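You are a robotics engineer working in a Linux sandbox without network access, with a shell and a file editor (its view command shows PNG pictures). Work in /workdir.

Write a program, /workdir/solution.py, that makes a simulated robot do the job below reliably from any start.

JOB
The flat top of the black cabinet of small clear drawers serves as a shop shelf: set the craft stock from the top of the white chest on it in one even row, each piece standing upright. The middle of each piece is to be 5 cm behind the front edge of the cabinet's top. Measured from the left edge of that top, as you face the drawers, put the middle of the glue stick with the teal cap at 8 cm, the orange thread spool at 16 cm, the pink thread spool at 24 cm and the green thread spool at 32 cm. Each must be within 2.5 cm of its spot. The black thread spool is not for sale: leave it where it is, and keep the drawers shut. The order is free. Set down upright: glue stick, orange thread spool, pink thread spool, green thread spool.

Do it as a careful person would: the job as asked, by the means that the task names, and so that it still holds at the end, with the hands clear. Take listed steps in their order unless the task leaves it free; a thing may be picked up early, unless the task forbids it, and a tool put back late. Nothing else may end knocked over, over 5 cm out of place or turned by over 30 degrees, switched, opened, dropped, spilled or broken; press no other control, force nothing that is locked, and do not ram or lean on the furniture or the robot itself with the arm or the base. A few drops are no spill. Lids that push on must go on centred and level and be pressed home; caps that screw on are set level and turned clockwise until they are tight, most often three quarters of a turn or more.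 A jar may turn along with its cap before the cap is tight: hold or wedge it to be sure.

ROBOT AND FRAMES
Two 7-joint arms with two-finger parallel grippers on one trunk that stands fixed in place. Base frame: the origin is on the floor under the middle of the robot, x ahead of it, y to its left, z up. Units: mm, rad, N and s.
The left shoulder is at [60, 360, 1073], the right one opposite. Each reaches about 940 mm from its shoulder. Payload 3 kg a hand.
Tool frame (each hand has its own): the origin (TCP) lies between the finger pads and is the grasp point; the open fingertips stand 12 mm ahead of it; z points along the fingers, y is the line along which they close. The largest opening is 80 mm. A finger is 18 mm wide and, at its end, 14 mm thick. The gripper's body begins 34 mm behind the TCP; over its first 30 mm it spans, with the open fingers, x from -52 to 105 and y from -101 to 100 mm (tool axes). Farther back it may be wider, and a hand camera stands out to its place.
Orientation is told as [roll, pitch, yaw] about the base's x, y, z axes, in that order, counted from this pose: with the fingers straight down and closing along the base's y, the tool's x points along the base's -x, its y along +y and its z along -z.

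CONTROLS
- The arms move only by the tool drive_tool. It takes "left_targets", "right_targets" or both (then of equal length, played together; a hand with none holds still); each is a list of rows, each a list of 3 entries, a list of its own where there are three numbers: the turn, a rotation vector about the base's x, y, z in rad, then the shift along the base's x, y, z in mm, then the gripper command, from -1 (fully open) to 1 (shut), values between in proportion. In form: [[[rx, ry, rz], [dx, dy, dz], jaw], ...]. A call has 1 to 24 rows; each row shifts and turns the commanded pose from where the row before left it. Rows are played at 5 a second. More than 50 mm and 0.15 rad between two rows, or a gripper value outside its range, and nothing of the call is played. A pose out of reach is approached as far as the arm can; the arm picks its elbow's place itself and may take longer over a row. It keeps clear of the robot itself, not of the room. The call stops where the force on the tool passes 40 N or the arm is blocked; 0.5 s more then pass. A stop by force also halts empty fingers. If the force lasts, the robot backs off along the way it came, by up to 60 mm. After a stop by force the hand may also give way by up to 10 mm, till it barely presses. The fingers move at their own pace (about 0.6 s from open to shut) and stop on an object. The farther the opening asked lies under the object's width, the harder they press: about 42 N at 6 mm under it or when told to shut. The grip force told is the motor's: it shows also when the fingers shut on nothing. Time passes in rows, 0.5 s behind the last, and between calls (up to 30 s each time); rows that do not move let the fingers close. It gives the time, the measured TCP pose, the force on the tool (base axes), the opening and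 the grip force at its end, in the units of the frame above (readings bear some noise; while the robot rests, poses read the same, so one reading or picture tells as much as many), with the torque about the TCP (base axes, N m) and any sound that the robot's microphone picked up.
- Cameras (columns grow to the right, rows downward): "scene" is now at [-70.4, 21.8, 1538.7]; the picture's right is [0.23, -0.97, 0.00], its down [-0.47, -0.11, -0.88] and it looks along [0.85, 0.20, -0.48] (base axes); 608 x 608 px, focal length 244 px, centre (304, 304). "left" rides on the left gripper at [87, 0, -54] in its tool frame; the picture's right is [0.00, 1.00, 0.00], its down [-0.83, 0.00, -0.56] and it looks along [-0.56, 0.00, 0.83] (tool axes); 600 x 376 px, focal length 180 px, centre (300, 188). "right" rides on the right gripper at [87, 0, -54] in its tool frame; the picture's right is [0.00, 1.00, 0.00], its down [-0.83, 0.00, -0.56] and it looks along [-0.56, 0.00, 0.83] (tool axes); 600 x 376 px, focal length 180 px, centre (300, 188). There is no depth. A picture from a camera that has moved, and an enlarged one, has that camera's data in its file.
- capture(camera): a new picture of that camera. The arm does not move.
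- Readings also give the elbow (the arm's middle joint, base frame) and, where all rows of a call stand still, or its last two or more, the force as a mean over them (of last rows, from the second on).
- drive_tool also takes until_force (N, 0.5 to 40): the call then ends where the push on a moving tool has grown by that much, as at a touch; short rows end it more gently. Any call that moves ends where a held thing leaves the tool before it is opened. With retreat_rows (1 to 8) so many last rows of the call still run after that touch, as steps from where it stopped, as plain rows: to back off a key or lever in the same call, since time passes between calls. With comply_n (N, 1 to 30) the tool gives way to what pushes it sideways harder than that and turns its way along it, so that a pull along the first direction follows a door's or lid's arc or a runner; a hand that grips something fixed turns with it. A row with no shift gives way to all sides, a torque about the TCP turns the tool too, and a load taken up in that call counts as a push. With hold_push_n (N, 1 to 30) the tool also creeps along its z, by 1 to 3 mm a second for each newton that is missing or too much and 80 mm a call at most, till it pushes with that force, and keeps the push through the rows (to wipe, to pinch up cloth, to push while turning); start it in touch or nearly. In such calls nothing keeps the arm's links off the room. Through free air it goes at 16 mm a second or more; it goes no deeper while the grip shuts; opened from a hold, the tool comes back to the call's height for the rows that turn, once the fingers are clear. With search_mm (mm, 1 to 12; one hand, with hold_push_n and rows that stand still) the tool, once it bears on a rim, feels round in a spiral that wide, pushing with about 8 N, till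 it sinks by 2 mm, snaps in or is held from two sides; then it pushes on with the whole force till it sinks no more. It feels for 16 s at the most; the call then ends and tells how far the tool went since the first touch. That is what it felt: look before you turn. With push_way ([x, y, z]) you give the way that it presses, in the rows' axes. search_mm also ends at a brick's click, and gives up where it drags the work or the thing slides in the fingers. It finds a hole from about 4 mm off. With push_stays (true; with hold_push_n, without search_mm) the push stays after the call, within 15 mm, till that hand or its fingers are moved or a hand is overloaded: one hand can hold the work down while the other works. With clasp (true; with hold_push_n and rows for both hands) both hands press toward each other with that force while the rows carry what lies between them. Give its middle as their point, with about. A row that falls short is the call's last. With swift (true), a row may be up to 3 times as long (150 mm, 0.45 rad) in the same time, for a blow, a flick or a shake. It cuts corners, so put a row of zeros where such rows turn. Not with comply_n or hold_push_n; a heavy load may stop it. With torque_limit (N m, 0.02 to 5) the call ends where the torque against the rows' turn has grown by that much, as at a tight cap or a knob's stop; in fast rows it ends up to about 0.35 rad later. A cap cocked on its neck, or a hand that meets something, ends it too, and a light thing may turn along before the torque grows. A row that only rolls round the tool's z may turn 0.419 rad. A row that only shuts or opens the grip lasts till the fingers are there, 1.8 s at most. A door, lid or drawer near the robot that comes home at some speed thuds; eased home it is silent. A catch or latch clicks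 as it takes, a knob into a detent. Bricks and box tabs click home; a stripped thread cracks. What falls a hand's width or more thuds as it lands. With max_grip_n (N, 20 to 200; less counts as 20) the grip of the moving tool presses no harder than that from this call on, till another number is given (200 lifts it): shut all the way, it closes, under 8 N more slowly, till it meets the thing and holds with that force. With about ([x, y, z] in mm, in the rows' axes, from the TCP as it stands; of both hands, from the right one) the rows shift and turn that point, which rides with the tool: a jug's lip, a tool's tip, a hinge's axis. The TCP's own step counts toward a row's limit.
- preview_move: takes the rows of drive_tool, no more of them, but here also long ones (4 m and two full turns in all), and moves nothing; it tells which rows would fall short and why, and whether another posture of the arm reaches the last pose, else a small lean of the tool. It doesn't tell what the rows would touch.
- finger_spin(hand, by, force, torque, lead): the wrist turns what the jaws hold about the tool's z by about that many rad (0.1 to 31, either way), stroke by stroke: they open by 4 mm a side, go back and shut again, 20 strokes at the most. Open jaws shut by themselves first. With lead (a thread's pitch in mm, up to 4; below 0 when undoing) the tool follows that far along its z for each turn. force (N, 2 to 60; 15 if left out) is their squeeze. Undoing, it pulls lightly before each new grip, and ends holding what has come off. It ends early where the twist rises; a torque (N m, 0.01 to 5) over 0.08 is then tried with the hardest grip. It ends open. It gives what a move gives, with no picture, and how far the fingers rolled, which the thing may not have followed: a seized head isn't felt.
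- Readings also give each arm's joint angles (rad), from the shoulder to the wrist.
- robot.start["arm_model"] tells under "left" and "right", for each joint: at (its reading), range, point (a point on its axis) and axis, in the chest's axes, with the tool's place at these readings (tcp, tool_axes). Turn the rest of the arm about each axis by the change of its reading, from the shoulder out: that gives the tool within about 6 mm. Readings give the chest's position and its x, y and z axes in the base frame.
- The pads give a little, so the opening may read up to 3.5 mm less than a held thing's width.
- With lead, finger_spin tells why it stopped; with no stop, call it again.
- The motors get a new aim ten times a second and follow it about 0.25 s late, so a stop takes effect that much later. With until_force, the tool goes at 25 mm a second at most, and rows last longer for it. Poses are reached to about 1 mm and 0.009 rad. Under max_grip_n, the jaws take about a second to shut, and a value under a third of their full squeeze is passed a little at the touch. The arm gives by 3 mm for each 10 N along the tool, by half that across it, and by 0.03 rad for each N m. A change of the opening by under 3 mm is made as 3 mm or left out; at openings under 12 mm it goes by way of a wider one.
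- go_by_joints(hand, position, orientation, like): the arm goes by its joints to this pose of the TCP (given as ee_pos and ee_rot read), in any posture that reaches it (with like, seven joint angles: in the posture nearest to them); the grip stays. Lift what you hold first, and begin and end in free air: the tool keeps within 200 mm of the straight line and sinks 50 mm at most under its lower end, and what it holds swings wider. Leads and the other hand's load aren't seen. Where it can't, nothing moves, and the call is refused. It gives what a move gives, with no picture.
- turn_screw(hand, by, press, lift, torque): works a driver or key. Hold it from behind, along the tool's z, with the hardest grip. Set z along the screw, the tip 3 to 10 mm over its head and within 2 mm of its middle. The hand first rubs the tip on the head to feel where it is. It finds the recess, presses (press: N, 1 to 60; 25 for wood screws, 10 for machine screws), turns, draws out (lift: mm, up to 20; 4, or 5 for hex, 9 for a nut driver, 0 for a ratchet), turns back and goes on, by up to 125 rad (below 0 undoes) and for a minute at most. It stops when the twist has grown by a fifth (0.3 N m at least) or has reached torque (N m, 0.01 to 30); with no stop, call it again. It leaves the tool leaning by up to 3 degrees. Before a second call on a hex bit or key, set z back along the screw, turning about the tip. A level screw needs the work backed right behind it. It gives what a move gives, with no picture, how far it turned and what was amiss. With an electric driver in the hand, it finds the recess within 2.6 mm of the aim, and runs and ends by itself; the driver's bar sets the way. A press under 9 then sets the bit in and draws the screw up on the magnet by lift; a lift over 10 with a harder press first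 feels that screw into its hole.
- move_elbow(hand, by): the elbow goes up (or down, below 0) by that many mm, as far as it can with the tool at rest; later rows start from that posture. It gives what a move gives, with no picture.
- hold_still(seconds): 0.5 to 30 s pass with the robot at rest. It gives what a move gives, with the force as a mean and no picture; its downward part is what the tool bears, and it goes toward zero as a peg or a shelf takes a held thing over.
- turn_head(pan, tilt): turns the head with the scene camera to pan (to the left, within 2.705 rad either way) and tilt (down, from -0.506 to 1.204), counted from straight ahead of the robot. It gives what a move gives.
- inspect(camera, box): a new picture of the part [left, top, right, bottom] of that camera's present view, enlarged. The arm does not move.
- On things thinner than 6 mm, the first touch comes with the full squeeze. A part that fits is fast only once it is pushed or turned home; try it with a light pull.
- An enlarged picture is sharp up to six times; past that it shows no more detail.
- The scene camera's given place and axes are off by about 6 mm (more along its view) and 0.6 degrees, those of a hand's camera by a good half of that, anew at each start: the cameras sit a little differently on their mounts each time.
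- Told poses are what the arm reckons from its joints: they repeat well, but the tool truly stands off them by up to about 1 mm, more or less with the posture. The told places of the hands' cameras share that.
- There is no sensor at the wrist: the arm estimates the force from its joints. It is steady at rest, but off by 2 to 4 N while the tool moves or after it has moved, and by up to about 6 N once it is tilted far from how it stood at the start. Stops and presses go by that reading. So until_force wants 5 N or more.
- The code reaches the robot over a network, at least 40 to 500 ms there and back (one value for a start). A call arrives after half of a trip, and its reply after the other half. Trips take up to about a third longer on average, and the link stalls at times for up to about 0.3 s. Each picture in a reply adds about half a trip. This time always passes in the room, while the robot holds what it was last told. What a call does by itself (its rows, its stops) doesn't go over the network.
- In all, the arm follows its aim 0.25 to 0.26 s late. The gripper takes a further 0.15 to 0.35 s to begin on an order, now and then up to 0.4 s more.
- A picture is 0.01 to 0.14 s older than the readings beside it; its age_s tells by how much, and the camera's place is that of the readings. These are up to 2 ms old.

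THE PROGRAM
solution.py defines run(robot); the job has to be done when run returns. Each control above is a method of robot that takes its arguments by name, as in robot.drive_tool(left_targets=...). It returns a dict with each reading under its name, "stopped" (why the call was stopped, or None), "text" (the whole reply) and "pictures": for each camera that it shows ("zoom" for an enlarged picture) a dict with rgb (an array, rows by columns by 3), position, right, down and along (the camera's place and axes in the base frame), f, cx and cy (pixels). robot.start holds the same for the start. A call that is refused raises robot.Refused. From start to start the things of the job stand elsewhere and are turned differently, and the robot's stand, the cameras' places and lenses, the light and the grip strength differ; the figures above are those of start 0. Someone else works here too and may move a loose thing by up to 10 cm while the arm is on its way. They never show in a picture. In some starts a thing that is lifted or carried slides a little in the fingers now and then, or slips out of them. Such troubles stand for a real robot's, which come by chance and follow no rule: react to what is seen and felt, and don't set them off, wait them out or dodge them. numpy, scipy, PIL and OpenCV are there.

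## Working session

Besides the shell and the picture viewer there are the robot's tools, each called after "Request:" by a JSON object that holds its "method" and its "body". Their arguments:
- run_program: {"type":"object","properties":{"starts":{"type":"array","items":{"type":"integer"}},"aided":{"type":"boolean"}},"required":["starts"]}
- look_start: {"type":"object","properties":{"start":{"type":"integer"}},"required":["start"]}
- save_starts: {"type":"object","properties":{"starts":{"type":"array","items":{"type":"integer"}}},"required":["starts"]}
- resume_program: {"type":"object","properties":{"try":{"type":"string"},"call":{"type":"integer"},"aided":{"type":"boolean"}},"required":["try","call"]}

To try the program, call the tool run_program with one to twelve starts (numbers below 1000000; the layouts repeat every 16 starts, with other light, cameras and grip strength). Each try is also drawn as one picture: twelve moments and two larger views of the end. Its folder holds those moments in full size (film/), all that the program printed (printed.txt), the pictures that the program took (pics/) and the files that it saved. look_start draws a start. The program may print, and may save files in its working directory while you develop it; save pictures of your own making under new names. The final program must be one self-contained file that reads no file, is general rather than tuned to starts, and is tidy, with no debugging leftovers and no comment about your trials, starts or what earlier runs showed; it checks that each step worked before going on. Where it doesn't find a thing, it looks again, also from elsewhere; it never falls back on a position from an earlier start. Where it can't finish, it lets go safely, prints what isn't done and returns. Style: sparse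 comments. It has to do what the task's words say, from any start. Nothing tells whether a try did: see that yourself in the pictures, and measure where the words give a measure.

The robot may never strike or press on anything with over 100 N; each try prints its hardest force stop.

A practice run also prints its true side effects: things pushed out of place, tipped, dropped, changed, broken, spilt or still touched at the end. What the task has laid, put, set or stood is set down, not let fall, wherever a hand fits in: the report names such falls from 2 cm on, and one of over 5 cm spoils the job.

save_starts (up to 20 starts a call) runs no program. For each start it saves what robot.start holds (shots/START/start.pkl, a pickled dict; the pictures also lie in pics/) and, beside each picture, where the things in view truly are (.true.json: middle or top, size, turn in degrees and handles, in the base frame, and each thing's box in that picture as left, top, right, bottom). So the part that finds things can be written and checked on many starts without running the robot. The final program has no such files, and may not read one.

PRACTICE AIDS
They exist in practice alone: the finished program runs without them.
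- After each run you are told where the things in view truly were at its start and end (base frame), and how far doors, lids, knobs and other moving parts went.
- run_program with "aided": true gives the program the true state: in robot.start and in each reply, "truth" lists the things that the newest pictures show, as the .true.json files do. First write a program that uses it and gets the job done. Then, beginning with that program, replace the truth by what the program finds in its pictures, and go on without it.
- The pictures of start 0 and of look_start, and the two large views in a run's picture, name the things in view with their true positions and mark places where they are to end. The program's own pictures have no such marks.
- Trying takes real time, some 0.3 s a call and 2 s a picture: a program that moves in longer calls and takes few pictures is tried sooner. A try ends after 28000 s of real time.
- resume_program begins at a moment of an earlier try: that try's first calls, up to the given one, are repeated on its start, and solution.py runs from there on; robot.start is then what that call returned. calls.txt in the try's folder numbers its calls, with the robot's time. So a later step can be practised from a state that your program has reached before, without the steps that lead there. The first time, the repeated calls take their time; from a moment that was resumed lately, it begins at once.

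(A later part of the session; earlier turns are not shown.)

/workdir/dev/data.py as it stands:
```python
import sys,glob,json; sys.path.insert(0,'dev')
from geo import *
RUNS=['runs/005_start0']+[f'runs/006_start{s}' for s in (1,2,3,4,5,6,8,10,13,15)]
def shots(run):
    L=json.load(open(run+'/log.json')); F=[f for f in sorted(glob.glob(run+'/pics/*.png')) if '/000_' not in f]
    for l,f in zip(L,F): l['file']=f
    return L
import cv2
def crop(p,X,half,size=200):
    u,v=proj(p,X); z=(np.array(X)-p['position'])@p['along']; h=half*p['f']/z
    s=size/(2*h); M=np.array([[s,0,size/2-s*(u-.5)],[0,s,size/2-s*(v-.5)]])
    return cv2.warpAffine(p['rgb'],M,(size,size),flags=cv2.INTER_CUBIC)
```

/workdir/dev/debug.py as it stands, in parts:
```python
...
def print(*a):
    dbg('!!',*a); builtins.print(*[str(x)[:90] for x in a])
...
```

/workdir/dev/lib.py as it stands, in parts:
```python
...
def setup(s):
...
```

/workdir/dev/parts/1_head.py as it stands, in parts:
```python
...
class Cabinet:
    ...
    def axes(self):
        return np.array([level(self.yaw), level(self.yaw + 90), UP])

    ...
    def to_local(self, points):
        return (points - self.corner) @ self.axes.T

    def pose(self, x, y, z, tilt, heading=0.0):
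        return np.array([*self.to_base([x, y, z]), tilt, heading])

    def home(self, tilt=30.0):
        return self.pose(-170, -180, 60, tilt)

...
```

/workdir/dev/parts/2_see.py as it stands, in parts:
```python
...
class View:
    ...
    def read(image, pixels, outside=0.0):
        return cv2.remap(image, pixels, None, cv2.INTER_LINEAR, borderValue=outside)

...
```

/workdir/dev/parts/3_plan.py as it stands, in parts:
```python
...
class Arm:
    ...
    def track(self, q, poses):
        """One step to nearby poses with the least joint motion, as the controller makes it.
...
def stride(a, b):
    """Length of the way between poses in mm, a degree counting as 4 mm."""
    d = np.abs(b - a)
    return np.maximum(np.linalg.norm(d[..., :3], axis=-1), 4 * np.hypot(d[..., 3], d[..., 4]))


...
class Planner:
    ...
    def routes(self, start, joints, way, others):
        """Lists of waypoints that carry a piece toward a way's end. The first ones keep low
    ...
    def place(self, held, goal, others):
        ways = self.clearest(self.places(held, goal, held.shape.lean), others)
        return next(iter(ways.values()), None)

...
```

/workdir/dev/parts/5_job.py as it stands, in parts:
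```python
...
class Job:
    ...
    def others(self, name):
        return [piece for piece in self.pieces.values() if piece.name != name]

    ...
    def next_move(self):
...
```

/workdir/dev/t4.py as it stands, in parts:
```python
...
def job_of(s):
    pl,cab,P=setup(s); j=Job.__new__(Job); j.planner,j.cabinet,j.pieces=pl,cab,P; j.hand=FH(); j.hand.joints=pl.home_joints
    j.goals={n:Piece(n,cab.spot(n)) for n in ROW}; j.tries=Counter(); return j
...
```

```bash
cd /workdir; cat dev/debug.py; cat dev/lib.py; cat dev/t4.py; cat dev/t5.py; cat dev/brief.sh; head -c 9000 runs/024_start32/dbg.txt
```

```text
import builtins, json, time
np.set_printoptions(precision=1, suppress=True, linewidth=200)
_log=[]
def dbg(*a):
    with open('dbg.txt','a') as f: builtins.print(*a,file=f)
def print(*a):
    dbg('!!',*a); builtins.print(*[str(x)[:90] for x in a])
def _things(r):
    t=r.get('truth')
    if isinstance(t,dict): t=t.get('things',t)
    return [x for x in (t or []) if x['name'] in('thread spool','glue stick')]
def _wrap(cls,name,after,before=None):
    f=getattr(cls,name)
    def g(self,*a,**k):
        if before: before(self,*a,**k)
        r=None
        try:
            r=f(self,*a,**k); return r
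        finally: after(self,r,*a,**k)
    setattr(cls,name,g)
def _fmt(p): return f"{p.name[:3]} {p.middle} {np.round(p.axis*100)}"
_last={}
class _Spy:
    def __init__(s,r): s._r=r
    def __getattr__(s,n):
        f=getattr(s._r,n)
        if n=='preview_move':
            def h(**k):
                r=f(**k); _last['pv']=r['text']; return r
            return h
        if n not in('capture','inspect'): return f
        def g(**k):
            r=f(**k); _last['r']=r; _last['n']=_last.get('n',-1)+1; return r
        return g
_run=run
def run(robot): _run(_Spy(robot))
def _view(self,r,area=None):
    h=self.hand; _log.append(dict(n=_last['n'],pose=h.pose.tolist(),pos=h.position.tolist(),axes=h.axes.tolist(),width=h.width,mount=self.mount.tolist(),white=np.broadcast_to(self.white,3).tolist(),corner=self.cabinet.corner.tolist(),yaw=self.cabinet.yaw,truth=_things(_last['r']),clock=h.readings['clock']))
    json.dump(_log,open('log.json','w'))
_wrap(Eye,'view',_view)
def _look(self,r,way):
    h=self.hand; n=way.held.name; T=_things(_last['r']); s=''
    p=self.held.to_base(h.position,h.axes) if self.held else self.pieces.get(n)
    if T and p:
        t=min(T,key=lambda t:np.linalg.norm(t['centre']-p.middle)); s=f"true {t['centre']} tilt {t['tilt']} intool {(t['centre']-h.position)@h.axes}"
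    if self.held: s=f"held ang {angle_between(self.held.axis,way.held.axis):.0f} "+s
    dbg(f"  look#{len(_log)-1} t{h.readings['clock']:.0f}",h.pose.round(),f"w{h.width}",_fmt(p) if p else None,s)
_wrap(Job,'look',_look)
_wrap(Job,'survey',lambda self,r,*a,**k: dbg('survey',*[_fmt(p)+' |' for p in self.pieces.values()]))
_wrap(Job,'measure_cabinet',lambda self,r,*a,**k: dbg('cabinet',self.cabinet.corner,round(self.cabinet.yaw,1),'mount',self.eye.mount))
_wrap(Job,'next_move',lambda self,m: dbg('move',*( (m.goal.name,f'room {m.pick.room:.0f} {m.place.room:.0f}',m.pick.pose,m.place.pose) if m else ('none',)),f"t{self.hand.readings['clock']:.0f}"))
_wrap(Job,'touch_down',lambda self,r,way: dbg('  touch',self.hand.position-way.pose[:3],self.hand.readings['left_contact_force']))
def _play(self,r,poses,**k):
    if r and not k: dbg('  STOP',r,self.pose,self.width,self.joints)
    elif self.opening==0 and self.readings['left_gripper_force']<15: dbg('  weak grip',self.readings['left_gripper_force'],self.width,self.pose)
_wrap(Hand,'play',_play)

_go=Hand.go
def go(self,*w,step=None):
    arm=_last.get('arm'); q=self.joints[None]; here=self.pose
    if arm:
        for there in w:
            n=int(stride(here,there)/25)+1
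            for k in range(1,n+1): q,_,e=arm.track(q,(here+(there-here)*k/n)[None])
            here=there
    _go(self,*w,step=step)
    if arm and np.abs(q[0]-self.joints).max()>0.25: dbg('  joints differ',q[0],self.joints,self.pose)
Hand.go=go
_wrap(Arm,'__init__',lambda self,r,*a: _last.update(arm=self))
_wrap(Planner,'routes',lambda self,r,start,*a: dbg('  route',len(r),*[self.cabinet.to_local(p[:3]).round() for p in r[0]]))
_wrap(Hand,'reaches',lambda self,r,*a: r or dbg('  VETO',_last['pv']))
_wrap(Hand,'take_posture',lambda self,r,j: dbg('  RESET',_last['q'],self.joints),lambda self,j: _last.update(q=self.joints))
import sys,pickle,time; sys.path.insert(0,'/workdir/dev')
from data import *
for _f in sorted(glob.glob('/workdir/dev/parts/*.py')): exec(compile(open(_f).read(),_f,'exec'))
np.set_printoptions(precision=1,suppress=True,linewidth=200)
from lay import L as LAY, NAMES
def start_of(run): return int(run.split('start')[1])
def true_cab(l): c=l['cab']; return Cabinet(np.array([c[0]-80.,c[1]+200,1120]),0.)
def target(l,run):
    """true piece nearest to the hand's line"""
    t=min(l['truth'],key=lambda t:np.linalg.norm((np.array(t['centre'])-l['pos'])[:2]))
    n=NAMES[int(np.argmin([np.linalg.norm(np.array(t['centre'][:2])-p) for p in LAY[start_of(run)%16][1:]]))]
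    return Piece(n,np.array([*t['centre'][:2],820.]))
_off={}
def offset_of(r):
    if r not in _off:
        l=shots(r)[0]; _off[r]=fit_mount(View(load(l['file'])),np.array(l['axes']),l['width'],[87,0,-54])[0]
    return _off[r]
def view_of(l,r):
    A=np.array(l['axes']); v=View(load(l['file']),white_of(r)); v.origin=l['pos']+A@offset_of(r)
    for b in hand_boxes(l['width'])[[0,7,8]]: v.block(l['pos']+box_edges([b])@A.T)
    v.mark_furniture(true_cab(l))
    return v
def overlay(v,p,half=None,size=220):
    u,z=v.project(p.middle[None]); h=(half or p.shape.height*.75)*v.f/z[0]; s=size/(2*h); o=size/2-s*u[0]
    im=cv2.warpAffine(np.uint8(np.clip(v.rgb,0,255)),np.array([[s,0,o[0]],[0,s,o[1]]]),(size,size),flags=cv2.INTER_CUBIC)
    rings=[(p.shape.height,p.shape.radius),(0,p.shape.radius)]+[(hh,b[3]) for b in BANDS[p.name][:1] for hh in b[1:3]]+([(p.shape.height,3)] if p.shape is SPOOL else [(BANDS[p.name][1][1],13)])
    for k,(hh,rr) in enumerate(rings):
        for q in v.project(p.at(hh)+rr*ring(p))[0]*s+o: cv2.circle(im,(int(round(q[0])),int(round(q[1]))),1,[(255,255,0),(255,0,0),(0,255,255),(0,255,255),(255,255,0)][k],-1)
    return im
def sheet(ims,cols=8):
    ims=list(ims)+[ims[0]*0]*(-len(ims)%cols)
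    Image.fromarray(np.vstack([np.hstack(ims[i:i+cols]) for i in range(0,len(ims),cols)])).save('/workdir/dev/m.png')

def ring(p):
    a=unit(np.cross(p.axis,UP if p.lying else [1.,0,0])); return level(np.arange(0,360,15.))@[a,np.cross(p.axis,a),p.axis]

_wh={}
def white_of(r):
    if r not in _wh: l=shots(r)[0]; _wh[r]=colour_cast(View(load(l['file'])),true_cab(l))
    return _wh[r]

def setup(s):
    st=pickle.load(open(f'/workdir/shots/{s}/start.pkl','rb')); arm=Arm(st)
    c=LAY[s][0]; cab=Cabinet(np.array([c[0]-80,c[1]+200,1120.]),0.)
    q=np.array([st['left_joint angles']]); here=np.array([*st['left_ee_pos'],0,180.])
    for there in (cab.pose(-290,-200,190,-20,180),cab.pose(-270,-180,130,0,90),cab.aloft(),cab.home()):
        for k in range(1,21): q,_,e=arm.track(q,(here+(there-here)*k/20)[None])
        here=there
    P={n:Piece(n,np.array([*p,820.])) for n,p in zip(NAMES,LAY[s][1:])}
    P[BLACK]=Piece(BLACK,np.array([c[0]-297,c[1]-220,820.]))
    return Planner(arm,cab,q[0]),cab,P

# ---- logs of the debug layer
class FakeHand:
    def __init__(s,l): s.position=np.array(l['pos']); s.axes=np.array(l['axes']); s.width=l['width']; s.pose=np.array(l['pose'])
def logs(run):
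    L=json.load(open(f'/workdir/runs/{run}/log.json'))
    F=[f for f in sorted(glob.glob(f'/workdir/runs/{run}/pics/*.png'),key=lambda f:int(f.split('/')[-1].split('_')[0])) if '/000_' not in f]
    for k,l in enumerate(L): l['file']=F[l['n']] if l['n']<len(F) else None; l['run']=run; l['k']=k
    return [l for l in L if l['file']]
def eye_of(l):
    e=Eye(FakeHand(l),Cabinet(np.array(l['corner']),l['yaw'])); e.mount=np.array(l['mount']); e.white=np.array(l['white'])
    e.picture=lambda area=None: load(l['file']); return e
def cab_of(l): return Cabinet(np.array(l['corner']),l['yaw'])
exec(open('/workdir/dev/lib.py').read())
from multiprocessing import Pool
class FH: pass
def job_of(s):
    pl,cab,P=setup(s); j=Job.__new__(Job); j.planner,j.cabinet,j.pieces=pl,cab,P; j.hand=FH(); j.hand.joints=pl.home_joints
    j.goals={n:Piece(n,cab.spot(n)) for n in ROW}; j.tries=Counter(); return j
def joints_at(pl,way):
    q=pl.home_joints[None]; here=pl.cabinet.home()
    for there in (way.home,way.far,way.empty,way.pose):
        for k in range(1,11): q,_,e=pl.arm.track(q,(here+(there-here)*k/10)[None])
        here=there
    return q[0]
def one(s):
    j=job_of(s); out=f'{s:2d}'; t=time.time()
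    for k in range(8):
        m=j.next_move()
        if not m: break
        n=m.goal.name; q=joints_at(j.planner,m.pick); r=np.array(j.planner.routes(m.pick.pose,q,m.place,j.others(n))[0])
        room=j.planner.path_room(np.array([[m.pick.pose,*r,m.place.loaded,m.place.pose,m.place.empty][:-1]]),q,j.others(n),30,m.place.held)[0]
        out+=f' | {n[:3]} r{m.pick.room:.0f}/{m.place.room:.0f}/{room:.0f} t{m.pick.pose[3]:.0f} h{m.pick.pose[4]:.0f}>{m.place.pose[4]:.0f} up{r[0][2]-m.pick.pose[2]:.0f},{r[2][2]-m.pick.pose[2]:.0f} x{j.cabinet.to_local(r[2][:3])[0]:.0f}'
        j.pieces[n]=m.goal
    return out+f' left {j.misplaced()} {time.time()-t:.0f}s'
if __name__=='__main__': print('\n'.join(Pool(2).map(one,range(16))))
exec(open('/workdir/dev/t4.py').read().split('if __name__')[0])
def trace(pl,path,q,others,held):
    q=q[None]; worst={}
    for i,(here,there) in enumerate(zip(path,path[1:])):
        n=int(stride(here,there)/25)+1
        for k in range(1,n+1):
            poses=(here+(there-here)*k/n)[None]; q,c,e=pl.arm.track(q,poses)
            for key,v in (('hand',pl.hand_room(poses,others,30)[0]),('arm',pl.arm_room(c,others)[0]),('ease',9+20*(e[0]-1))):
                if v<worst.get(key,(12,))[0]: worst[key]=(round(float(v)),i,k,n,np.round(q[0],1) if key=='ease' else (int(np.argmin((box_distance(pl.cabinet.to_local(c),FURNITURE)-pl.arm.radii)[0])), pl.cabinet.to_local(c[0])[np.argmin((box_distance(pl.cabinet.to_local(c),FURNITURE)-pl.arm.radii)[0])].round()) if key=='arm' else '')
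    return worst
for s,names in ((6,[GREEN,PINK,ORANGE,GLUE]),(8,[GREEN]),(1,[PINK]),(12,[GREEN,PINK,ORANGE])):
    j=job_of(s)
    for n in names[:-1]: j.pieces[n]=j.goals[n]
    n=names[-1]; pl=j.planner; m=pl.move(j.pieces[n],j.goals[n],j.others(n)); q=joints_at(pl,m.pick); print(s,n,m.pick.pose,m.place.far,q)
    for rise in (25,60,120,200):
        a=shifted(m.pick.pose,min(rise,120)*UP); b=m.place.far.copy(); b[2]=m.pick.pose[2]+rise
        print('  ',rise,trace(pl,[m.pick.pose,a,b,m.place.far,m.place.loaded,m.place.pose],q,j.others(n),m.place.held))
#!/bin/bash
# brief.sh NNN [v] : events of a batch
for d in /workdir/runs/$1_start*; do echo "== $(basename $d)"; awk -v V=$2 '/^move/{m=$2; if(V&&$0!~/ (35|40|45|50|55|60)\. .* 11[0-9][0-9]\.[0-9 ] +(35|40|45|50|55|60)\./ || V&&$0~/ 8[34][0-9]\.[0-9 ] +-/)print substr($0,1,140)} /STOP|weak/{print m, substr($0,1,62), substr($0,index($0,"["),36)} /LIES/{k=$2 $3 $4 $5; if(!s[k]++)print} /joints differ|DROP|VETO/{print substr($0,1,130)} /^!!/{if($0!~/on purpose|stopped on its/)print substr($0,1,80)}' $d/dbg.txt | sed 's/  */ /g; s/ thread spool//; s/\.[0-9]* / /g; s/\.[0-9]*\]/]/g'; done
cabinet [ 830.2  451.3 1119.4] 0.0 mount [ 84.3   1.5 -49.5]
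cabinet [ 827.3  449.1 1120.9] 0.0 mount [ 84.3   1.5 -49.5]
survey gre [734.4 117.  842.4] [  0.   0. 100.] | pin [574.1 173.5 842.4] [  0.   0. 100.] | ora [592.  333.9 842.4] [  0.   0. 100.] | glu [622.1 407.8 866.4] [  0.   0. 100.] | bla [611.7  28.9 842.4] [  0.   0. 100.] |
move green thread spool room 14 14 [732.3 117.  847.1  45.    0. ] [ 875.4  129.7 1147.1   45.   -15. ] t41
  look#4 t55 [732. 117. 967.  45.  -0.] w51.9 gre [734.5 117.8 842.4] [  0.   0. 100.] 
  look#5 t58 [732. 117. 908.  45.  -0.] w51.9 gre [734.1 117.9 842.4] [  0.   0. 100.] 
  look#6 t62 [733. 118. 846.  45.  -0.] w51.9 gre [735.3 119.  842.4] [  0.   0. 100.] 
  route 37 [ -95. -331. -249.] [ -95. -331. -249.] [ -75. -319. -249.] [ -75. -319.   42.]
  STOP out of reach [ 753.   130.5 1070.2   45.4  -15. ] 16.0 [ 0.5  0.6 -0.3  1.2 -2.9 -0.6 -0.1]
!! the hand stopped on its way: out of reach
  STOP out of reach [ 747.   137.9 1075.1   44.9  -14.5] 16.0 [ 0.5  0.6 -0.4  1.2 -2.9 -0.6 -0.1]
!! the hand stopped on its way: out of reach
  STOP out of reach [ 740.7  144.9 1079.6   44.8  -13.7] 16.0 [ 0.5  0.6 -0.4  1.2 -2.9 -0.6 -0.1]
!! the hand stopped on its way: out of reach
  STOP out of reach [ 735.   152.9 1084.6   44.4  -12.6] 16.0 [ 0.6  0.6 -0.4  1.3 -2.9 -0.6 -0.1]
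!! the hand stopped on its way: out of reach
  STOP out of reach [ 728.3  160.3 1088.7   44.1  -12.2] 16.0 [ 0.6  0.5 -0.4  1.3 -2.9 -0.6 -0.1]
!! the hand stopped on its way: out of reach
  STOP out of reach [ 727.7  161.1 1089.9   44.1  -12.2] 16.0 [ 0.6  0.5 -0.4  1.3 -2.9 -0.6 -0.1]
!! the hand stopped on its way: out of reach
  STOP out of reach [ 726.9  161.6 1089.4   44.1  -12.2] 16.0 [ 0.6  0.5 -0.4  1.3 -2.9 -0.6 -0.1]
!! the hand stopped on its way: out of reach
  STOP out of reach [ 726.5  162.7 1090.6   44.1  -11.6] 16.0 [ 0.6  0.5 -0.4  1.3 -2.9 -0.6 -0.1]
!! the hand stopped on its way: out of reach
  STOP out of reach [ 725.6  163.7 1091.1   44.1  -11.6] 16.0 [ 0.6  0.5 -0.4  1.3 -2.9 -0.6 -0.1]
!! the hand stopped on its way: out of reach
  STOP out of reach [ 724.5  164.3 1091.    44.1  -11.7] 16.0 [ 0.6  0.5 -0.4  1.3 -2.9 -0.6 -0.1]
!! the hand stopped on its way: out of reach
  STOP out of reach [ 724.1  165.3 1091.9   44.1  -11.6] 16.0 [ 0.6  0.5 -0.4  1.3 -2.9 -0.6 -0.1]
!! the hand stopped on its way: out of reach
  STOP out of reach [ 723.1  166.7 1092.9   44.1  -11.7] 16.0 [ 0.6  0.5 -0.4  1.3 -2.9 -0.6 -0.1]
!! the hand stopped on its way: out of reach
  STOP out of reach [ 722.5  167.2 1093.4   44.1  -11.2] 16.0 [ 0.6  0.5 -0.4  1.4 -2.9 -0.6 -0.1]
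!! the hand stopped on its way: out of reach
  STOP out of reach [ 721.6  168.6 1093.3   44.1  -11.2] 16.0 [ 0.6  0.5 -0.4  1.4 -2.9 -0.6 -0.1]
!! the hand stopped on its way: out of reach
  STOP out of reach [ 721.3  169.5 1094.4   44.1  -11.2] 16.0 [ 0.6  0.5 -0.4  1.4 -2.9 -0.6 -0.1]
!! the hand stopped on its way: out of reach
  STOP out of reach [ 719.8  170.4 1095.1   44.1  -11.2] 16.0 [ 0.6  0.5 -0.4  1.4 -2.9 -0.6 -0.1]
!! the hand stopped on its way: out of reach
  STOP out of reach [ 719.3  171.4 1095.8   43.8  -11.2] 16.0 [ 0.6  0.5 -0.4  1.4 -2.9 -0.6 -0.1]
!! the hand stopped on its way: out of reach
  STOP out of reach [ 718.9  172.5 1095.7   43.7  -11.2] 16.0 [ 0.6  0.5 -0.4  1.4 -2.9 -0.6 -0.1]
!! the hand stopped on its way: out of reach
  STOP out of reach [ 717.5  173.7 1096.2   43.6  -10.8] 16.0 [ 0.6  0.5 -0.5  1.4 -2.9 -0.6 -0.1]
!! the hand stopped on its way: out of reach
  STOP out of reach [ 717.1  174.6 1096.8   43.7  -10.7] 16.0 [ 0.6  0.5 -0.5  1.4 -2.9 -0.6 -0.1]
!! the hand stopped on its way: out of reach
  STOP out of reach [ 716.6  175.3 1097.    43.7  -10.7] 16.0 [ 0.6  0.5 -0.5  1.4 -2.9 -0.6 -0.1]
!! the hand stopped on its way: out of reach
  STOP out of reach [ 715.3  175.8 1097.8   43.6  -10.6] 16.0 [ 0.6  0.5 -0.5  1.4 -2.9 -0.6 -0.1]
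!! the hand stopped on its way: out of reach
  STOP out of reach [ 714.6  177.5 1099.1   43.7  -10.7] 16.0 [ 0.6  0.5 -0.5  1.4 -2.9 -0.6 -0.1]
!! the hand stopped on its way: out of reach
  STOP out of reach [ 714.4  178.2 1098.6   43.6  -10.2] 16.0 [ 0.6  0.5 -0.5  1.4 -2.9 -0.6 -0.1]
!! the hand stopped on its way: out of reach
  STOP out of reach [ 712.7  179.6 1099.5   43.7  -10.2] 16.0 [ 0.6  0.5 -0.5  1.4 -2.9 -0.6 -0.1]
!! the hand stopped on its way: out of reach
  STOP out of reach [ 712.9  180.2 1100.4   43.6  -10.2] 16.0 [ 0.6  0.5 -0.5  1.4 -2.9 -0.6 -0.1]
!! the hand stopped on its way: out of reach
  STOP out of reach [ 711.7  181.4 1100.7   43.6  -10.2] 16.0 [ 0.6  0.5 -0.5  1.4 -2.9 -0.6 -0.1]
!! the hand stopped on its way: out of reach
  STOP out of reach [ 711.3  182.2 1100.8   43.7  -10.1] 16.0 [ 0.6  0.5 -0.5  1.4 -2.9 -0.6 -0.1]
!! the hand stopped on its way: out of reach
  STOP out of reach [ 709.9  182.9 1101.5   43.6  -10.2] 16.0 [ 0.6  0.4 -0.5  1.4 -2.9 -0.6 -0.1]
!! the hand stopped on its way: out of reach
  STOP out of reach [ 709.5  183.9 1101.7   43.6   -9.6] 16.0 [ 0.6  0.4 -0.5  1.4 -2.9 -0.6 -0.1]
!! the hand stopped on its way: out of reach
  STOP out of reach [ 709.1  185.1 1102.8   43.6   -9.6] 16.0 [ 0.6  0.4 -0.5  1.4 -2.9 -0.6 -0.1]
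!! the hand stopped on its way: out of reach
  STOP out of reach [ 707.6  185.5 1102.7   43.7   -9.6] 16.0 [ 0.6  0.4 -0.5  1.4 -2.9 -0.6 -0.1]
!! the hand stopped on its way: out of reach
  STOP out of reach [ 707.5  186.6 1103.5   43.6   -9.6] 16.0 [ 0.6  0.4 -0.5  1.4 -2.9 -0.6 -0.1]
!! the hand stopped on its way: out of reach
  STOP out of reach [ 706.5  187.8 1104.3   43.6   -9.6] 16.0 [ 0.6  0.4 -0.5  1.4 -2.9 -0.6 -0.1]
!! the hand stopped on its way: out of reach
  STOP out of reach [ 705.4  189.6 1104.2   43.5   -9.4] 16.0 [ 0.7  0.4 -0.5  1.4 -2.9 -0.6 -0.1]
!! the hand stopped on its way: out of reach
  STOP out of reach [ 705.1  190.1 1105.8   43.5   -9.4] 16.0 [ 0.6  0.4 -0.5  1.4 -2.9 -0.6 -0.1]
!! the hand stopped on its way: out of reach
  STOP out of reach [ 703.9  190.4 1105.5   43.5   -9.4] 16.0 [ 0.7  0.4 -0.5  1.4 -2.9 -0.6 -0.1]
!! the hand stopped on its way: out of reach
  STOP out of reach [ 703.4  190.8 1106.2   43.5   -8.9] 16.0 [ 0.7  0.4 -0.5  1.4 -2.9 -0.6 -0.1]
!! the hand stopped on its way: out of reach
  STOP out of reach [ 702.7  192.6 1107.3   43.5   -8.9] 16.0 [ 0.7  0.4 -0.5  1.5 -2.9 -0.6 -0.1]
!! the hand stopped on its way: out of reach
  STOP out of reach [ 702.1  193.6 1106.7   43.5   -8.8] 16.0 [ 0.7  0.4 -0.5  1.5 -2.9 -0.6 -0.1]
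!! the hand stopped on its way: out of reach
  STOP out of reach [ 700.9  194.1 1107.7   43.5   -8.8] 16.0 [ 0.7  0.4 -0.5  1.5 -2.9 -0.6 -0.1]
!! the hand stopped on its way: out of reach
  STOP out of reach [ 700.5  195.3 1107.9   43.5   -8.9] 16.0 [ 0.7  0.4 -0.5  1.5 -2.9 -0.6 -0.1]
!! the hand stopped on its way: out of reach
  STOP out of reach [ 700.   196.1 1108.9   43.5   -8.9] 16.0 [ 0.7  0.4 -0.5  1.5 -2.9 -0.6 -0.1]
!! the hand stopped on its way: out of reach
  STOP out of reach [ 699.5  197.5 1109.2   43.2   -8.6] 16.0 [ 0.7  0.4 -0.5  1.5 -2.9 -0.6 -0.1]
!! the hand stopped on its way: out of reach
  STOP out of reach [ 698.2  197.9 1109.5   43.2   -8.6] 16.0 [ 0.7  0.4 -0.5  1.5 -2.9 -0.6 -0.1]
!! the hand stopped on its way: out of reach
  STOP out of reach [ 697.4  199.4 1110.5   43.2   -8.6] 16.0 [ 0.7  0.4 -0.5  1.5 -2.9 -0.6 -0.1]
!! the hand stopped on its way: out of reach
  STOP out of reach [ 697.6  199.2 1110.    43.2   -8.6] 16.0 [ 0.7  0.4 -0.5  1.5 -2.9 -0.6 -0.1]
!! the hand stopped on its way: out of reach
  STOP out of reach [ 697.6  199.2 1110.    43.2   -8.6] 16.0 [ 0.7  0.4 -0.5  1.5 -2.9 -0.6 -0.1]
!! the hand stopped on its way: out of reach
  STOP out of reach [ 697.6  199.1 1110.    43.2   -8.6] 16.0 [ 0.7  0.4 -0.5  1.5 -2.9 -0.6 -0.1]
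!! the hand stopped on its way: out of reach
  STOP out of reach [ 697.6  199.1 1110.    43.2   -8.6] 16.0 [ 0.7  0.4 -0.5  1.5 -2.9 -0.6 -0.1]
!! the hand stopped on its way: out of reach
  STOP out of reach [ 697.6  199.1 1110.    43.2   -8.6] 16.0 [ 0.7  0.4 -0.5  1.5 -2.9 -0.6 -0.1]
!! the hand stopped on its way: out of reach
  STOP out of reach [ 697.6  199.1 1110.    43.2   -8.6] 16.0 [ 0.7  0.4 -0.5  1.5 -2.9 -0.6 -0.1]
!! the hand stopped on its way: out of reach
  STOP out of reach [ 697.6  199.1 1110.    43.2   -8.6] 16.0 [ 0.7  0.4 -0.5  1.5 -2.9 -0.6 -0.1]
!! the hand stopped on its way: out of reach
  STOP out of reach [ 697.6  199.2 1110.    43.2   -8.6] 16.0 [ 0.7  0.4 -0.5  1.5 -2.9 -0.6 -0.1]
!! the hand stopped on its way: out of reach
  STOP out of reach [ 697.6  199.1 1110.    43.2   -8.6] 16.0 [ 0.7  0.4 -0.5  1.5 -2.9 -0.6 -0.1]
!! the hand stopped on its way: out of reach
  STOP out of reach [ 697.6  199.1 1110.    43.2   -8.6] 16.0 [ 0.7  0.4 -0.5  1.5 -2.9 -0.6 -0.1]
!! the hand stopped on its way: out of reach
  STOP out of reach [ 697.6  199.2 1110.    43.2   -8.6] 16.0 [ 0.7  0.4 -0.5  1.5 -2.9 -0.6 -0.1]
!! the hand stopped on its way
```

```bash
cd /workdir; head -60 runs/024_start32/calls.txt; ls runs/024_start32
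```

```text
1 3.6 s drive_tool
2 4.2 s capture
3 8.8 s drive_tool
4 9.3 s capture
5 10.2 s capture
6 10.9 s inspect
7 15.8 s drive_tool
8 20.2 s drive_tool
9 22.4 s drive_tool
10 25.2 s drive_tool
11 25.7 s capture
12 26.5 s inspect
13 30.4 s drive_tool
14 30.9 s capture
15 31.7 s inspect
16 34.9 s drive_tool
17 37.0 s drive_tool
18 37.5 s capture
19 38.3 s inspect
20 40.7 s drive_tool
21 50.2 s drive_tool
22 51.9 s drive_tool
23 55.3 s drive_tool
24 55.8 s capture
25 58.0 s drive_tool
26 58.6 s capture
27 61.6 s drive_tool
28 62.4 s capture
29 65.2 s drive_tool
30 66.2 s preview_move
31 69.9 s drive_tool
32 72.1 s drive_tool
33 73.5 s drive_tool
34 75.0 s drive_tool
35 76.5 s drive_tool
36 78.1 s drive_tool
37 79.4 s drive_tool
38 80.7 s drive_tool
39 82.1 s drive_tool
40 83.3 s drive_tool
41 84.7 s drive_tool
42 85.9 s drive_tool
43 87.2 s drive_tool
44 88.4 s drive_tool
45 89.8 s drive_tool
46 91.0 s drive_tool
47 92.2 s drive_tool
48 93.4 s drive_tool
49 94.7 s drive_tool
50 96.1 s drive_tool
51 97.5 s drive_tool
52 98.8 s drive_tool
53 100.0 s drive_tool
54 101.4 s drive_tool
55 102.8 s drive_tool
56 104.2 s drive_tool
57 105.5 s drive_tool
58 106.7 s drive_tool
59 108.0 s drive_tool
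60 109.3 s drive_tool
calls.txt
dbg.txt
film
film.png
log.json
pics
printed.txt
solution.py
```

```bash
cd /workdir; export OMP_NUM_THREADS=1; cat > dev/t7.py <<'EOF'
exec(open('/workdir/dev/t4.py').read().split('if __name__')[0])
def qs(pl,path,q):
    q=q[None]; out=[]
    for here,there in zip(path,path[1:]):
        n=int(stride(here,there)/25)+1
        for k in range(1,n+1):
            q,c,e=pl.arm.track(q,(here+(there-here)*k/n)[None]); out.append([*q[0],e[0]])
    return np.array(out)
def one(s):
    j=job_of(s); out=f'{s:2d}'; pl=j.planner
    for k in range(8):
        m=j.next_move()
        if not m: break
        n=m.goal.name; w=m.pick
        a=qs(pl,[pl.cabinet.home(),w.home,w.far,w.empty,w.pose],pl.home_joints); q=a[-1,:7]
        r=pl.routes(w.pose,q,m.place,j.others(n))[0]
        b=qs(pl,[w.pose,*r,m.place.loaded,m.place.pose],q)
        c=np.vstack([a,b])
        l=pl.cabinet.to_local(w.pose[:3])
        out+=f' | {n[:3]} {l[0]:.0f},{l[1]:.0f} t{w.pose[3]:.0f} h{w.pose[4]:.0f} q6 {c[:,5].min():.2f} q5 {c[:,4].min():.1f},{c[:,4].max():.1f} e{b[:,7].min():.1f}'
        j.pieces[n]=m.goal
    return out
if __name__=='__main__':
    print(setup(0)[0].arm.range.tolist())
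    print('\n'.join(Pool(2).map(one,range(16))))
EOF
python3 dev/t7.py
```

```text
[[-2.86234, 2.86234], [-1.72788, 1.72788], [-2.86234, 2.86234], [0.10472, 3.03687], [-2.86234, 2.86234], [-0.57596, 3.12414], [-3.64774, 2.07694]]
 0 | gre -96,-331 t45 h0 q6 -0.05 q5 -1.8,-0.2 e2.0 | pin -257,-275 t45 h0 q6 -0.10 q5 -2.3,-0.2 e1.3 | ora -239,-115 t45 h15 q6 -0.12 q5 -2.4,-0.2 e1.1 | glu -209,-41 t55 h30 q6 -0.11 q5 -2.3,-0.2 e1.1
 1 | pin -165,-258 t45 h-15 q6 -0.12 q5 -2.5,0.2 e1.0 | glu -216,-41 t55 h30 q6 -0.12 q5 -2.2,-0.3 e1.0 | gre -139,-370 t35 h0 q6 0.16 q5 -1.0,-0.3 e1.9 | ora -106,-73 t45 h15 q6 0.07 q5 -2.2,-0.3 e2.6
 2 | ora -256,-131 t45 h15 q6 -0.08 q5 -2.3,-0.3 e1.5 | glu -229,-41 t55 h30 q6 -0.12 q5 -2.2,-0.3 e1.1 | pin -148,-318 t25 h15 q6 0.22 q5 -0.6,-0.2 e1.1 | gre -183,-366 t35 h225 q6 0.54 q5 -0.7,0.6 e0.9
 3 | pin -233,-273 t45 h0 q6 -0.10 q5 -2.4,-0.3 e1.2 | ora -206,-182 t45 h15 q6 -0.11 q5 -2.2,-0.3 e1.4 | glu -245,-41 t55 h30 q6 -0.12 q5 -2.4,-0.3 e1.2 | gre -179,-370 t35 h225 q6 0.52 q5 -0.7,0.7 e2.5
 4 | gre -155,-335 t45 h30 q6 -0.11 q5 -1.8,-0.3 e1.3 | pin -183,-261 t45 h0 q6 -0.17 q5 -2.3,-0.3 e0.0 | ora -120,-95 t45 h75 q6 -0.06 q5 -1.5,-0.3 e1.7 | glu -146,-41 t55 h30 q6 -0.09 q5 -2.4,-0.3 e1.3
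 5 | gre -241,-344 t45 h-15 q6 -0.14 q5 -2.4,-0.3 e0.0 | pin -149,-232 t45 h0 q6 -0.09 q5 -2.2,-0.3 e1.5 | glu -163,-41 t55 h15 q6 -0.13 q5 -2.6,-0.3 e1.0 | ora -113,-79 t45 h15 q6 0.03 q5 -2.2,-0.3 e2.4
 6 | gre -99,-318 t50 h45 q6 -0.08 q5 -1.8,-0.2 e1.4 | pin -169,-236 t45 h0 q6 -0.09 q5 -2.1,-0.2 e1.4 | ora -105,-155 t45 h15 q6 -0.14 q5 -1.5,-0.2 e1.2 | glu -208,-41 t55 h30 q6 -0.17 q5 -2.1,-0.2 e1.1
 7 | gre -153,-333 t45 h75 q6 -0.09 q5 -1.8,-0.3 e1.3 | pin -231,-308 t45 h0 q6 -0.05 q5 -2.1,-0.3 e1.8 | ora -252,-170 t45 h0 q6 -0.08 q5 -2.5,-0.3 e1.5 | glu -215,-41 t55 h30 q6 -0.10 q5 -2.2,-0.3 e1.2
 8 | gre -47,-362 t55 h0 q6 -0.12 q5 -1.8,-0.2 e1.3 | pin -253,-284 t45 h0 q6 -0.10 q5 -2.3,-0.2 e1.3 | ora -144,-106 t45 h45 q6 -0.04 q5 -1.5,-0.2 e2.1 | glu -158,-41 t55 h30 q6 -0.13 q5 -2.1,-0.2 e1.2
 9 | gre -88,-361 t45 h0 q6 -0.15 q5 -1.4,-0.3 e1.2 | pin -233,-320 t45 h-15 q6 -0.13 q5 -2.4,-0.3 e1.0 | ora -163,-130 t45 h60 q6 -0.08 q5 -1.6,-0.3 e1.5 | glu -245,-41 t55 h30 q6 -0.08 q5 -2.2,-0.3 e1.5
10 | gre -230,-341 t45 h-15 q6 -0.17 q5 -2.4,-0.3 e1.1 | pin -150,-289 t45 h0 q6 -0.13 q5 -2.0,-0.3 e1.3 | glu -182,-74 t55 h15 q6 -0.11 q5 -2.5,-0.3 e1.1 | ora -111,-106 t45 h15 q6 0.04 q5 -2.1,-0.3 e2.5
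11 | gre -111,-318 t45 h15 q6 -0.14 q5 -1.6,-0.3 e1.2 | pin -228,-295 t45 h-15 q6 -0.09 q5 -2.5,-0.3 e1.3 | ora -252,-93 t45 h15 q6 -0.10 q5 -2.4,-0.3 e1.3 | glu -133,-41 t55 h30 q6 -0.08 q5 -2.1,-0.3 e1.5
12 | gre -245,-365 t45 h-15 q6 -0.11 q5 -2.3,-0.3 e1.3 | pin -215,-275 t45 h0 q6 -0.09 q5 -2.2,-0.3 e1.3 | ora -213,-157 t45 h15 q6 -0.11 q5 -2.1,-0.3 e1.5 | glu -182,-68 t55 h15 q6 -0.12 q5 -2.5,-0.0 e1.0
13 | pin -144,-289 t45 h0 q6 -0.11 q5 -2.0,-0.3 e1.4 | gre -60,-312 t45 h0 q6 0.04 q5 -1.4,-0.3 e2.5 | ora -127,-170 t45 h0 q6 -0.09 q5 -2.4,-0.3 e1.4 | glu -216,-41 t55 h30 q6 -0.12 q5 -2.4,-0.0 e1.0
14 | gre -83,-337 t40 h0 q6 -0.14 q5 -0.8,-0.3 e1.7 | pin -173,-290 t45 h0 q6 -0.09 q5 -2.2,-0.3 e1.5 | ora -124,-138 t45 h45 q6 -0.08 q5 -1.6,-0.3 e1.5 | glu -214,-41 t55 h30 q6 -0.11 q5 -2.5,-0.2 e1.0
15 | pin -149,-277 t45 h-15 q6 -0.13 q5 -2.4,0.1 e0.9 | ora -161,-127 t45 h60 q6 -0.04 q5 -1.6,-0.3 e1.8 | glu -239,-41 t55 h30 q6 -0.11 q5 -2.2,-0.3 e1.1 | gre -178,-361 t40 h-30 q6 -0.34 q5 -0.4,0.2 e1.0
```

```bash
cd /workdir; export OMP_NUM_THREADS=1; cat > /tmp/b.py <<'EOF'
exec(open('/workdir/dev/t7.py').read().split('def one')[0].replace("if __name__","if 0 and __name__"))
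np.set_printoptions(precision=2,suppress=True,linewidth=200)
j=job_of(0); pl=j.planner
print(pl.arm.points.round(), pl.arm.axes.round(2), pl.arm.tcp, pl.home_joints)
m=j.next_move(); w=m.pick; n=m.goal.name
a=qs(pl,[pl.cabinet.home(),w.home,w.far,w.empty,w.pose],pl.home_joints); print(a); q=a[-1,:7]
r=pl.routes(w.pose,q,m.place,j.others(n))[0]
print(np.array(r))
print(qs(pl,[w.pose,*r,m.place.loaded,m.place.pose],q))
EOF
python3 /tmp/b.py; grep -h "joints differ" runs/02[34]*/dbg.txt | head -20; grep -c "joints differ" runs/024*/dbg.txt;  grep -c RESET runs/024*/dbg.txt
```

```text
 0 | gre r14/14/3 t45 h0>-15 up25,60 x-75 | pin r14/14/14 t45 h0>-8 up25,25 x-75 | ora r14/14/12 t45 h15>-8 up120,120 x-75 | glu r18/18/11 t55 h30>0 up25,240 x-75 left [] 5s
 1 | pin r14/14/9 t45 h-15>-15 up120,334 x-170 | glu r18/18/10 t55 h30>0 up60,180 x-75 | gre r14/14/13 t35 h0>0 up25,25 x-75 | ora r14/7/7 t45 h15>8 up25,25 x-75 left [] 7s
 2 | ora r14/14/14 t45 h15>-8 up60,120 x-75 | glu r18/18/10 t55 h30>0 up60,180 x-75 | pin r5/9/10 t25 h15>-8 up25,25 x-100 | gre r8/14/8 t35 h225>0 up120,334 x-170 left [] 9s
 3 | pin r14/14/14 t45 h0>-8 up60,120 x-75 | ora r14/14/14 t45 h15>0 up25,120 x-75 | glu r18/17/12 t55 h30>8 up120,120 x-75 | gre r13/14/13 t35 h225>8 up120,334 x-170 left [] 8s
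 4 | gre r13/14/14 t45 h30>-15 up25,60 x-75 | pin r14/14/9 t45 h0>-8 up60,120 x-75 | ora r14/14/14 t45 h75>0 up25,120 x-75 | glu r18/17/15 t55 h30>8 up25,120 x-75 left [] 5s
 5 | gre r14/14/14 t45 h-15>-22 up60,120 x-75 | pin r14/14/14 t45 h0>-15 up120,120 x-75 | glu r12/18/8 t55 h15>0 up60,240 x-75 | ora r14/7/7 t45 h15>8 up25,25 x-75 left [] 5s
 6 | gre r14/14/13 t50 h45>-15 up25,25 x-75 | pin r14/14/14 t45 h0>-15 up60,120 x-75 | ora r14/14/13 t45 h15>-8 up25,60 x-75 | glu r18/18/10 t55 h30>0 up25,180 x-75 left [] 5s
 7 | gre r11/14/14 t45 h75>-22 up25,25 x-75 | pin r14/14/14 t45 h0>-15 up25,120 x-75 | ora r14/14/14 t45 h0>-8 up120,120 x-75 | glu r18/18/13 t55 h30>0 up25,180 x-75 left [] 5s
 8 | gre r11/14/9 t55 h0>-15 up25,180 x-75 | pin r14/14/14 t45 h0>-8 up25,120 x-75 | ora r14/14/14 t45 h45>-8 up25,120 x-75 | glu r18/18/13 t55 h30>0 up25,240 x-75 left [] 5s
 9 | gre r14/14/14 t45 h0>-22 up25,60 x-75 | pin r14/14/10 t45 h-15>-15 up120,120 x-75 | ora r14/14/14 t45 h60>-8 up25,120 x-75 | glu r18/18/18 t55 h30>0 up25,240 x-75 left [] 5s
10 | gre r14/14/9 t45 h-15>-22 up60,120 x-75 | pin r14/14/14 t45 h0>-15 up25,120 x-75 | glu r18/18/10 t55 h15>0 up25,240 x-75 | ora r14/7/7 t45 h15>8 up25,25 x-75 left [] 5s
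11 | gre r14/14/14 t45 h15>-22 up25,60 x-75 | pin r14/14/14 t45 h-15>-15 up120,180 x-75 | ora r14/14/14 t45 h15>-8 up120,120 x-75 | glu r18/18/18 t55 h30>0 up25,240 x-75 left [] 5s
12 | gre r14/14/14 t45 h-15>-22 up25,120 x-75 | pin r14/14/14 t45 h0>-15 up25,120 x-75 | ora r14/14/14 t45 h15>-8 up25,120 x-75 | glu r18/18/8 t55 h15>0 up120,180 x-125 left [] 5s
13 | pin r14/14/14 t45 h0>-15 up25,120 x-75 | gre r14/14/14 t45 h0>0 up25,25 x-75 | ora r14/14/14 t45 h0>-8 up120,180 x-75 | glu r18/18/8 t55 h30>0 up60,180 x-125 left [] 5s
14 | gre r14/14/14 t40 h0>-15 up25,25 x-75 | pin r14/14/9 t45 h0>-8 up60,120 x-75 | ora r14/14/14 t45 h45>0 up25,120 x-75 | glu r18/17/9 t55 h30>8 up25,120 x-100 left [] 4s
15 | pin r9/14/11 t45 h-15>-15 up120,334 x-170 | ora r14/14/14 t45 h60>-8 up25,120 x-75 | glu r18/18/12 t55 h30>0 up25,180 x-75 | gre r5/14/10 t40 h-30>0 up25,25 x-75 left [] 6s
[[  60.  360. 1073.]
 [  60.  360. 1073.]
 [ -44.  338. 1371.]
 [  31.  358. 1398.]
 [ 388.  452. 1535.]
 [ 388.  452. 1535.]
 [ 473.  474. 1428.]] [[ 0.    0.   -1.  ]
 [-0.21  0.98  0.  ]
 [ 0.33  0.07 -0.94]
 [-0.25  0.97 -0.02]
 [-0.96 -0.25 -0.14]
 [-0.25  0.97  0.  ]
 [-0.   -0.    1.  ]] [ 472.79  473.71 1328.1 ] [ 0.29 -0.13 -0.13  2.12 -0.16  0.64 -2.87]
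[[ 0.28 -0.15 -0.12  2.18 -0.22  0.52 -2.83  3.28]
 [ 0.26 -0.16 -0.11  2.24 -0.3   0.39 -2.76  3.2 ]
 [ 0.22 -0.17 -0.09  2.28 -0.41  0.27 -2.67  3.02]
 [ 0.2  -0.12 -0.06  2.28 -0.48  0.23 -2.58  3.05]
 [ 0.18 -0.07 -0.03  2.26 -0.57  0.2  -2.48  3.11]
 [ 0.17 -0.02 -0.01  2.24 -0.68  0.18 -2.36  3.03]
 [ 0.17  0.04  0.    2.21 -0.79  0.17 -2.23  2.98]
 [ 0.18  0.1  -0.    2.17 -0.91  0.16 -2.11  2.95]
 [ 0.21  0.16 -0.01  2.13 -1.02  0.16 -1.99  2.94]
 [ 0.24  0.22 -0.03  2.08 -1.11  0.16 -1.88  2.94]
 [ 0.27  0.28 -0.05  2.03 -1.18  0.16 -1.79  2.95]
 [ 0.31  0.34 -0.07  1.99 -1.25  0.16 -1.71  2.96]
 [ 0.34  0.4  -0.08  1.94 -1.3   0.17 -1.64  2.97]
 [ 0.36  0.46 -0.09  1.88 -1.34  0.17 -1.58  3.  ]
 [ 0.39  0.5  -0.12  1.86 -1.42  0.16 -1.49  2.93]
 [ 0.41  0.54 -0.15  1.84 -1.5   0.14 -1.39  2.87]
 [ 0.42  0.58 -0.17  1.81 -1.58  0.13 -1.3   2.82]
 [ 0.44  0.63 -0.19  1.78 -1.66  0.12 -1.2   2.79]
 [ 0.44  0.67 -0.19  1.75 -1.74  0.12 -1.1   2.79]
 [ 0.44  0.71 -0.19  1.72 -1.82  0.13 -1.02  2.81]]
[[ 731.88  119.    871.12   45.      0.  ]
 [ 731.88  119.    871.12   45.      0.  ]
 [ 753.    130.55  966.12   45.    -15.  ]
 [ 753.    130.55 1162.12   45.    -15.  ]]
[[ 0.45  0.69 -0.19  1.74 -1.77  0.12 -1.07  2.79]
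 [ 0.45  0.66 -0.2   1.76 -1.72  0.12 -1.13  2.77]
 [ 0.45  0.66 -0.2   1.76 -1.72  0.12 -1.13  2.77]
 [ 0.43  0.63 -0.2   1.76 -1.68  0.05 -1.24  2.51]
 [ 0.4   0.6  -0.2   1.77 -1.58 -0.01 -1.41  2.09]
 [ 0.33  0.56 -0.14  1.8  -1.39 -0.05 -1.69  1.95]
 [ 0.17  0.53  0.03  1.85 -1.18 -0.04 -2.02  2.14]
 [ 0.08  0.48  0.15  1.87 -1.09  0.01 -2.14  2.35]
 [-0.    0.44  0.25  1.89 -1.    0.06 -2.25  2.53]
 [-0.08  0.41  0.34  1.9  -0.91  0.1  -2.34  2.71]
 [-0.14  0.38  0.42  1.91 -0.82  0.14 -2.43  2.88]
 [-0.19  0.35  0.5   1.9  -0.74  0.19 -2.51  3.05]
 [-0.24  0.32  0.56  1.89 -0.67  0.23 -2.58  3.23]
 [-0.28  0.29  0.61  1.87 -0.6   0.28 -2.64  3.41]
 [-0.31  0.27  0.66  1.85 -0.53  0.32 -2.7   3.59]
 [-0.28  0.35  0.64  1.75 -0.57  0.36 -2.7   3.74]
 [-0.25  0.43  0.62  1.64 -0.59  0.4  -2.72  3.72]
 [-0.21  0.51  0.61  1.52 -0.6   0.44 -2.74  3.63]
 [-0.18  0.6   0.6   1.39 -0.61  0.49 -2.77  3.5 ]
 [-0.14  0.69  0.59  1.24 -0.61  0.55 -2.81  3.34]
 [-0.14  0.7   0.57  1.27 -0.63  0.52 -2.8   3.41]]
runs/024_start32/dbg.txt:0
runs/024_start33/dbg.txt:0
runs/024_start34/dbg.txt:0
runs/024_start35/dbg.txt:0
runs/024_start36/dbg.txt:0
runs/024_start37/dbg.txt:0
runs/024_start38/dbg.txt:0
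runs/024_start39/dbg.txt:0
runs/024_start32/dbg.txt:0
runs/024_start33/dbg.txt:2
runs/024_start34/dbg.txt:3
runs/024_start35/dbg.txt:2
runs/024_start36/dbg.txt:3
runs/024_start37/dbg.txt:2
runs/024_start38/dbg.txt:5
runs/024_start39/dbg.txt:3
```

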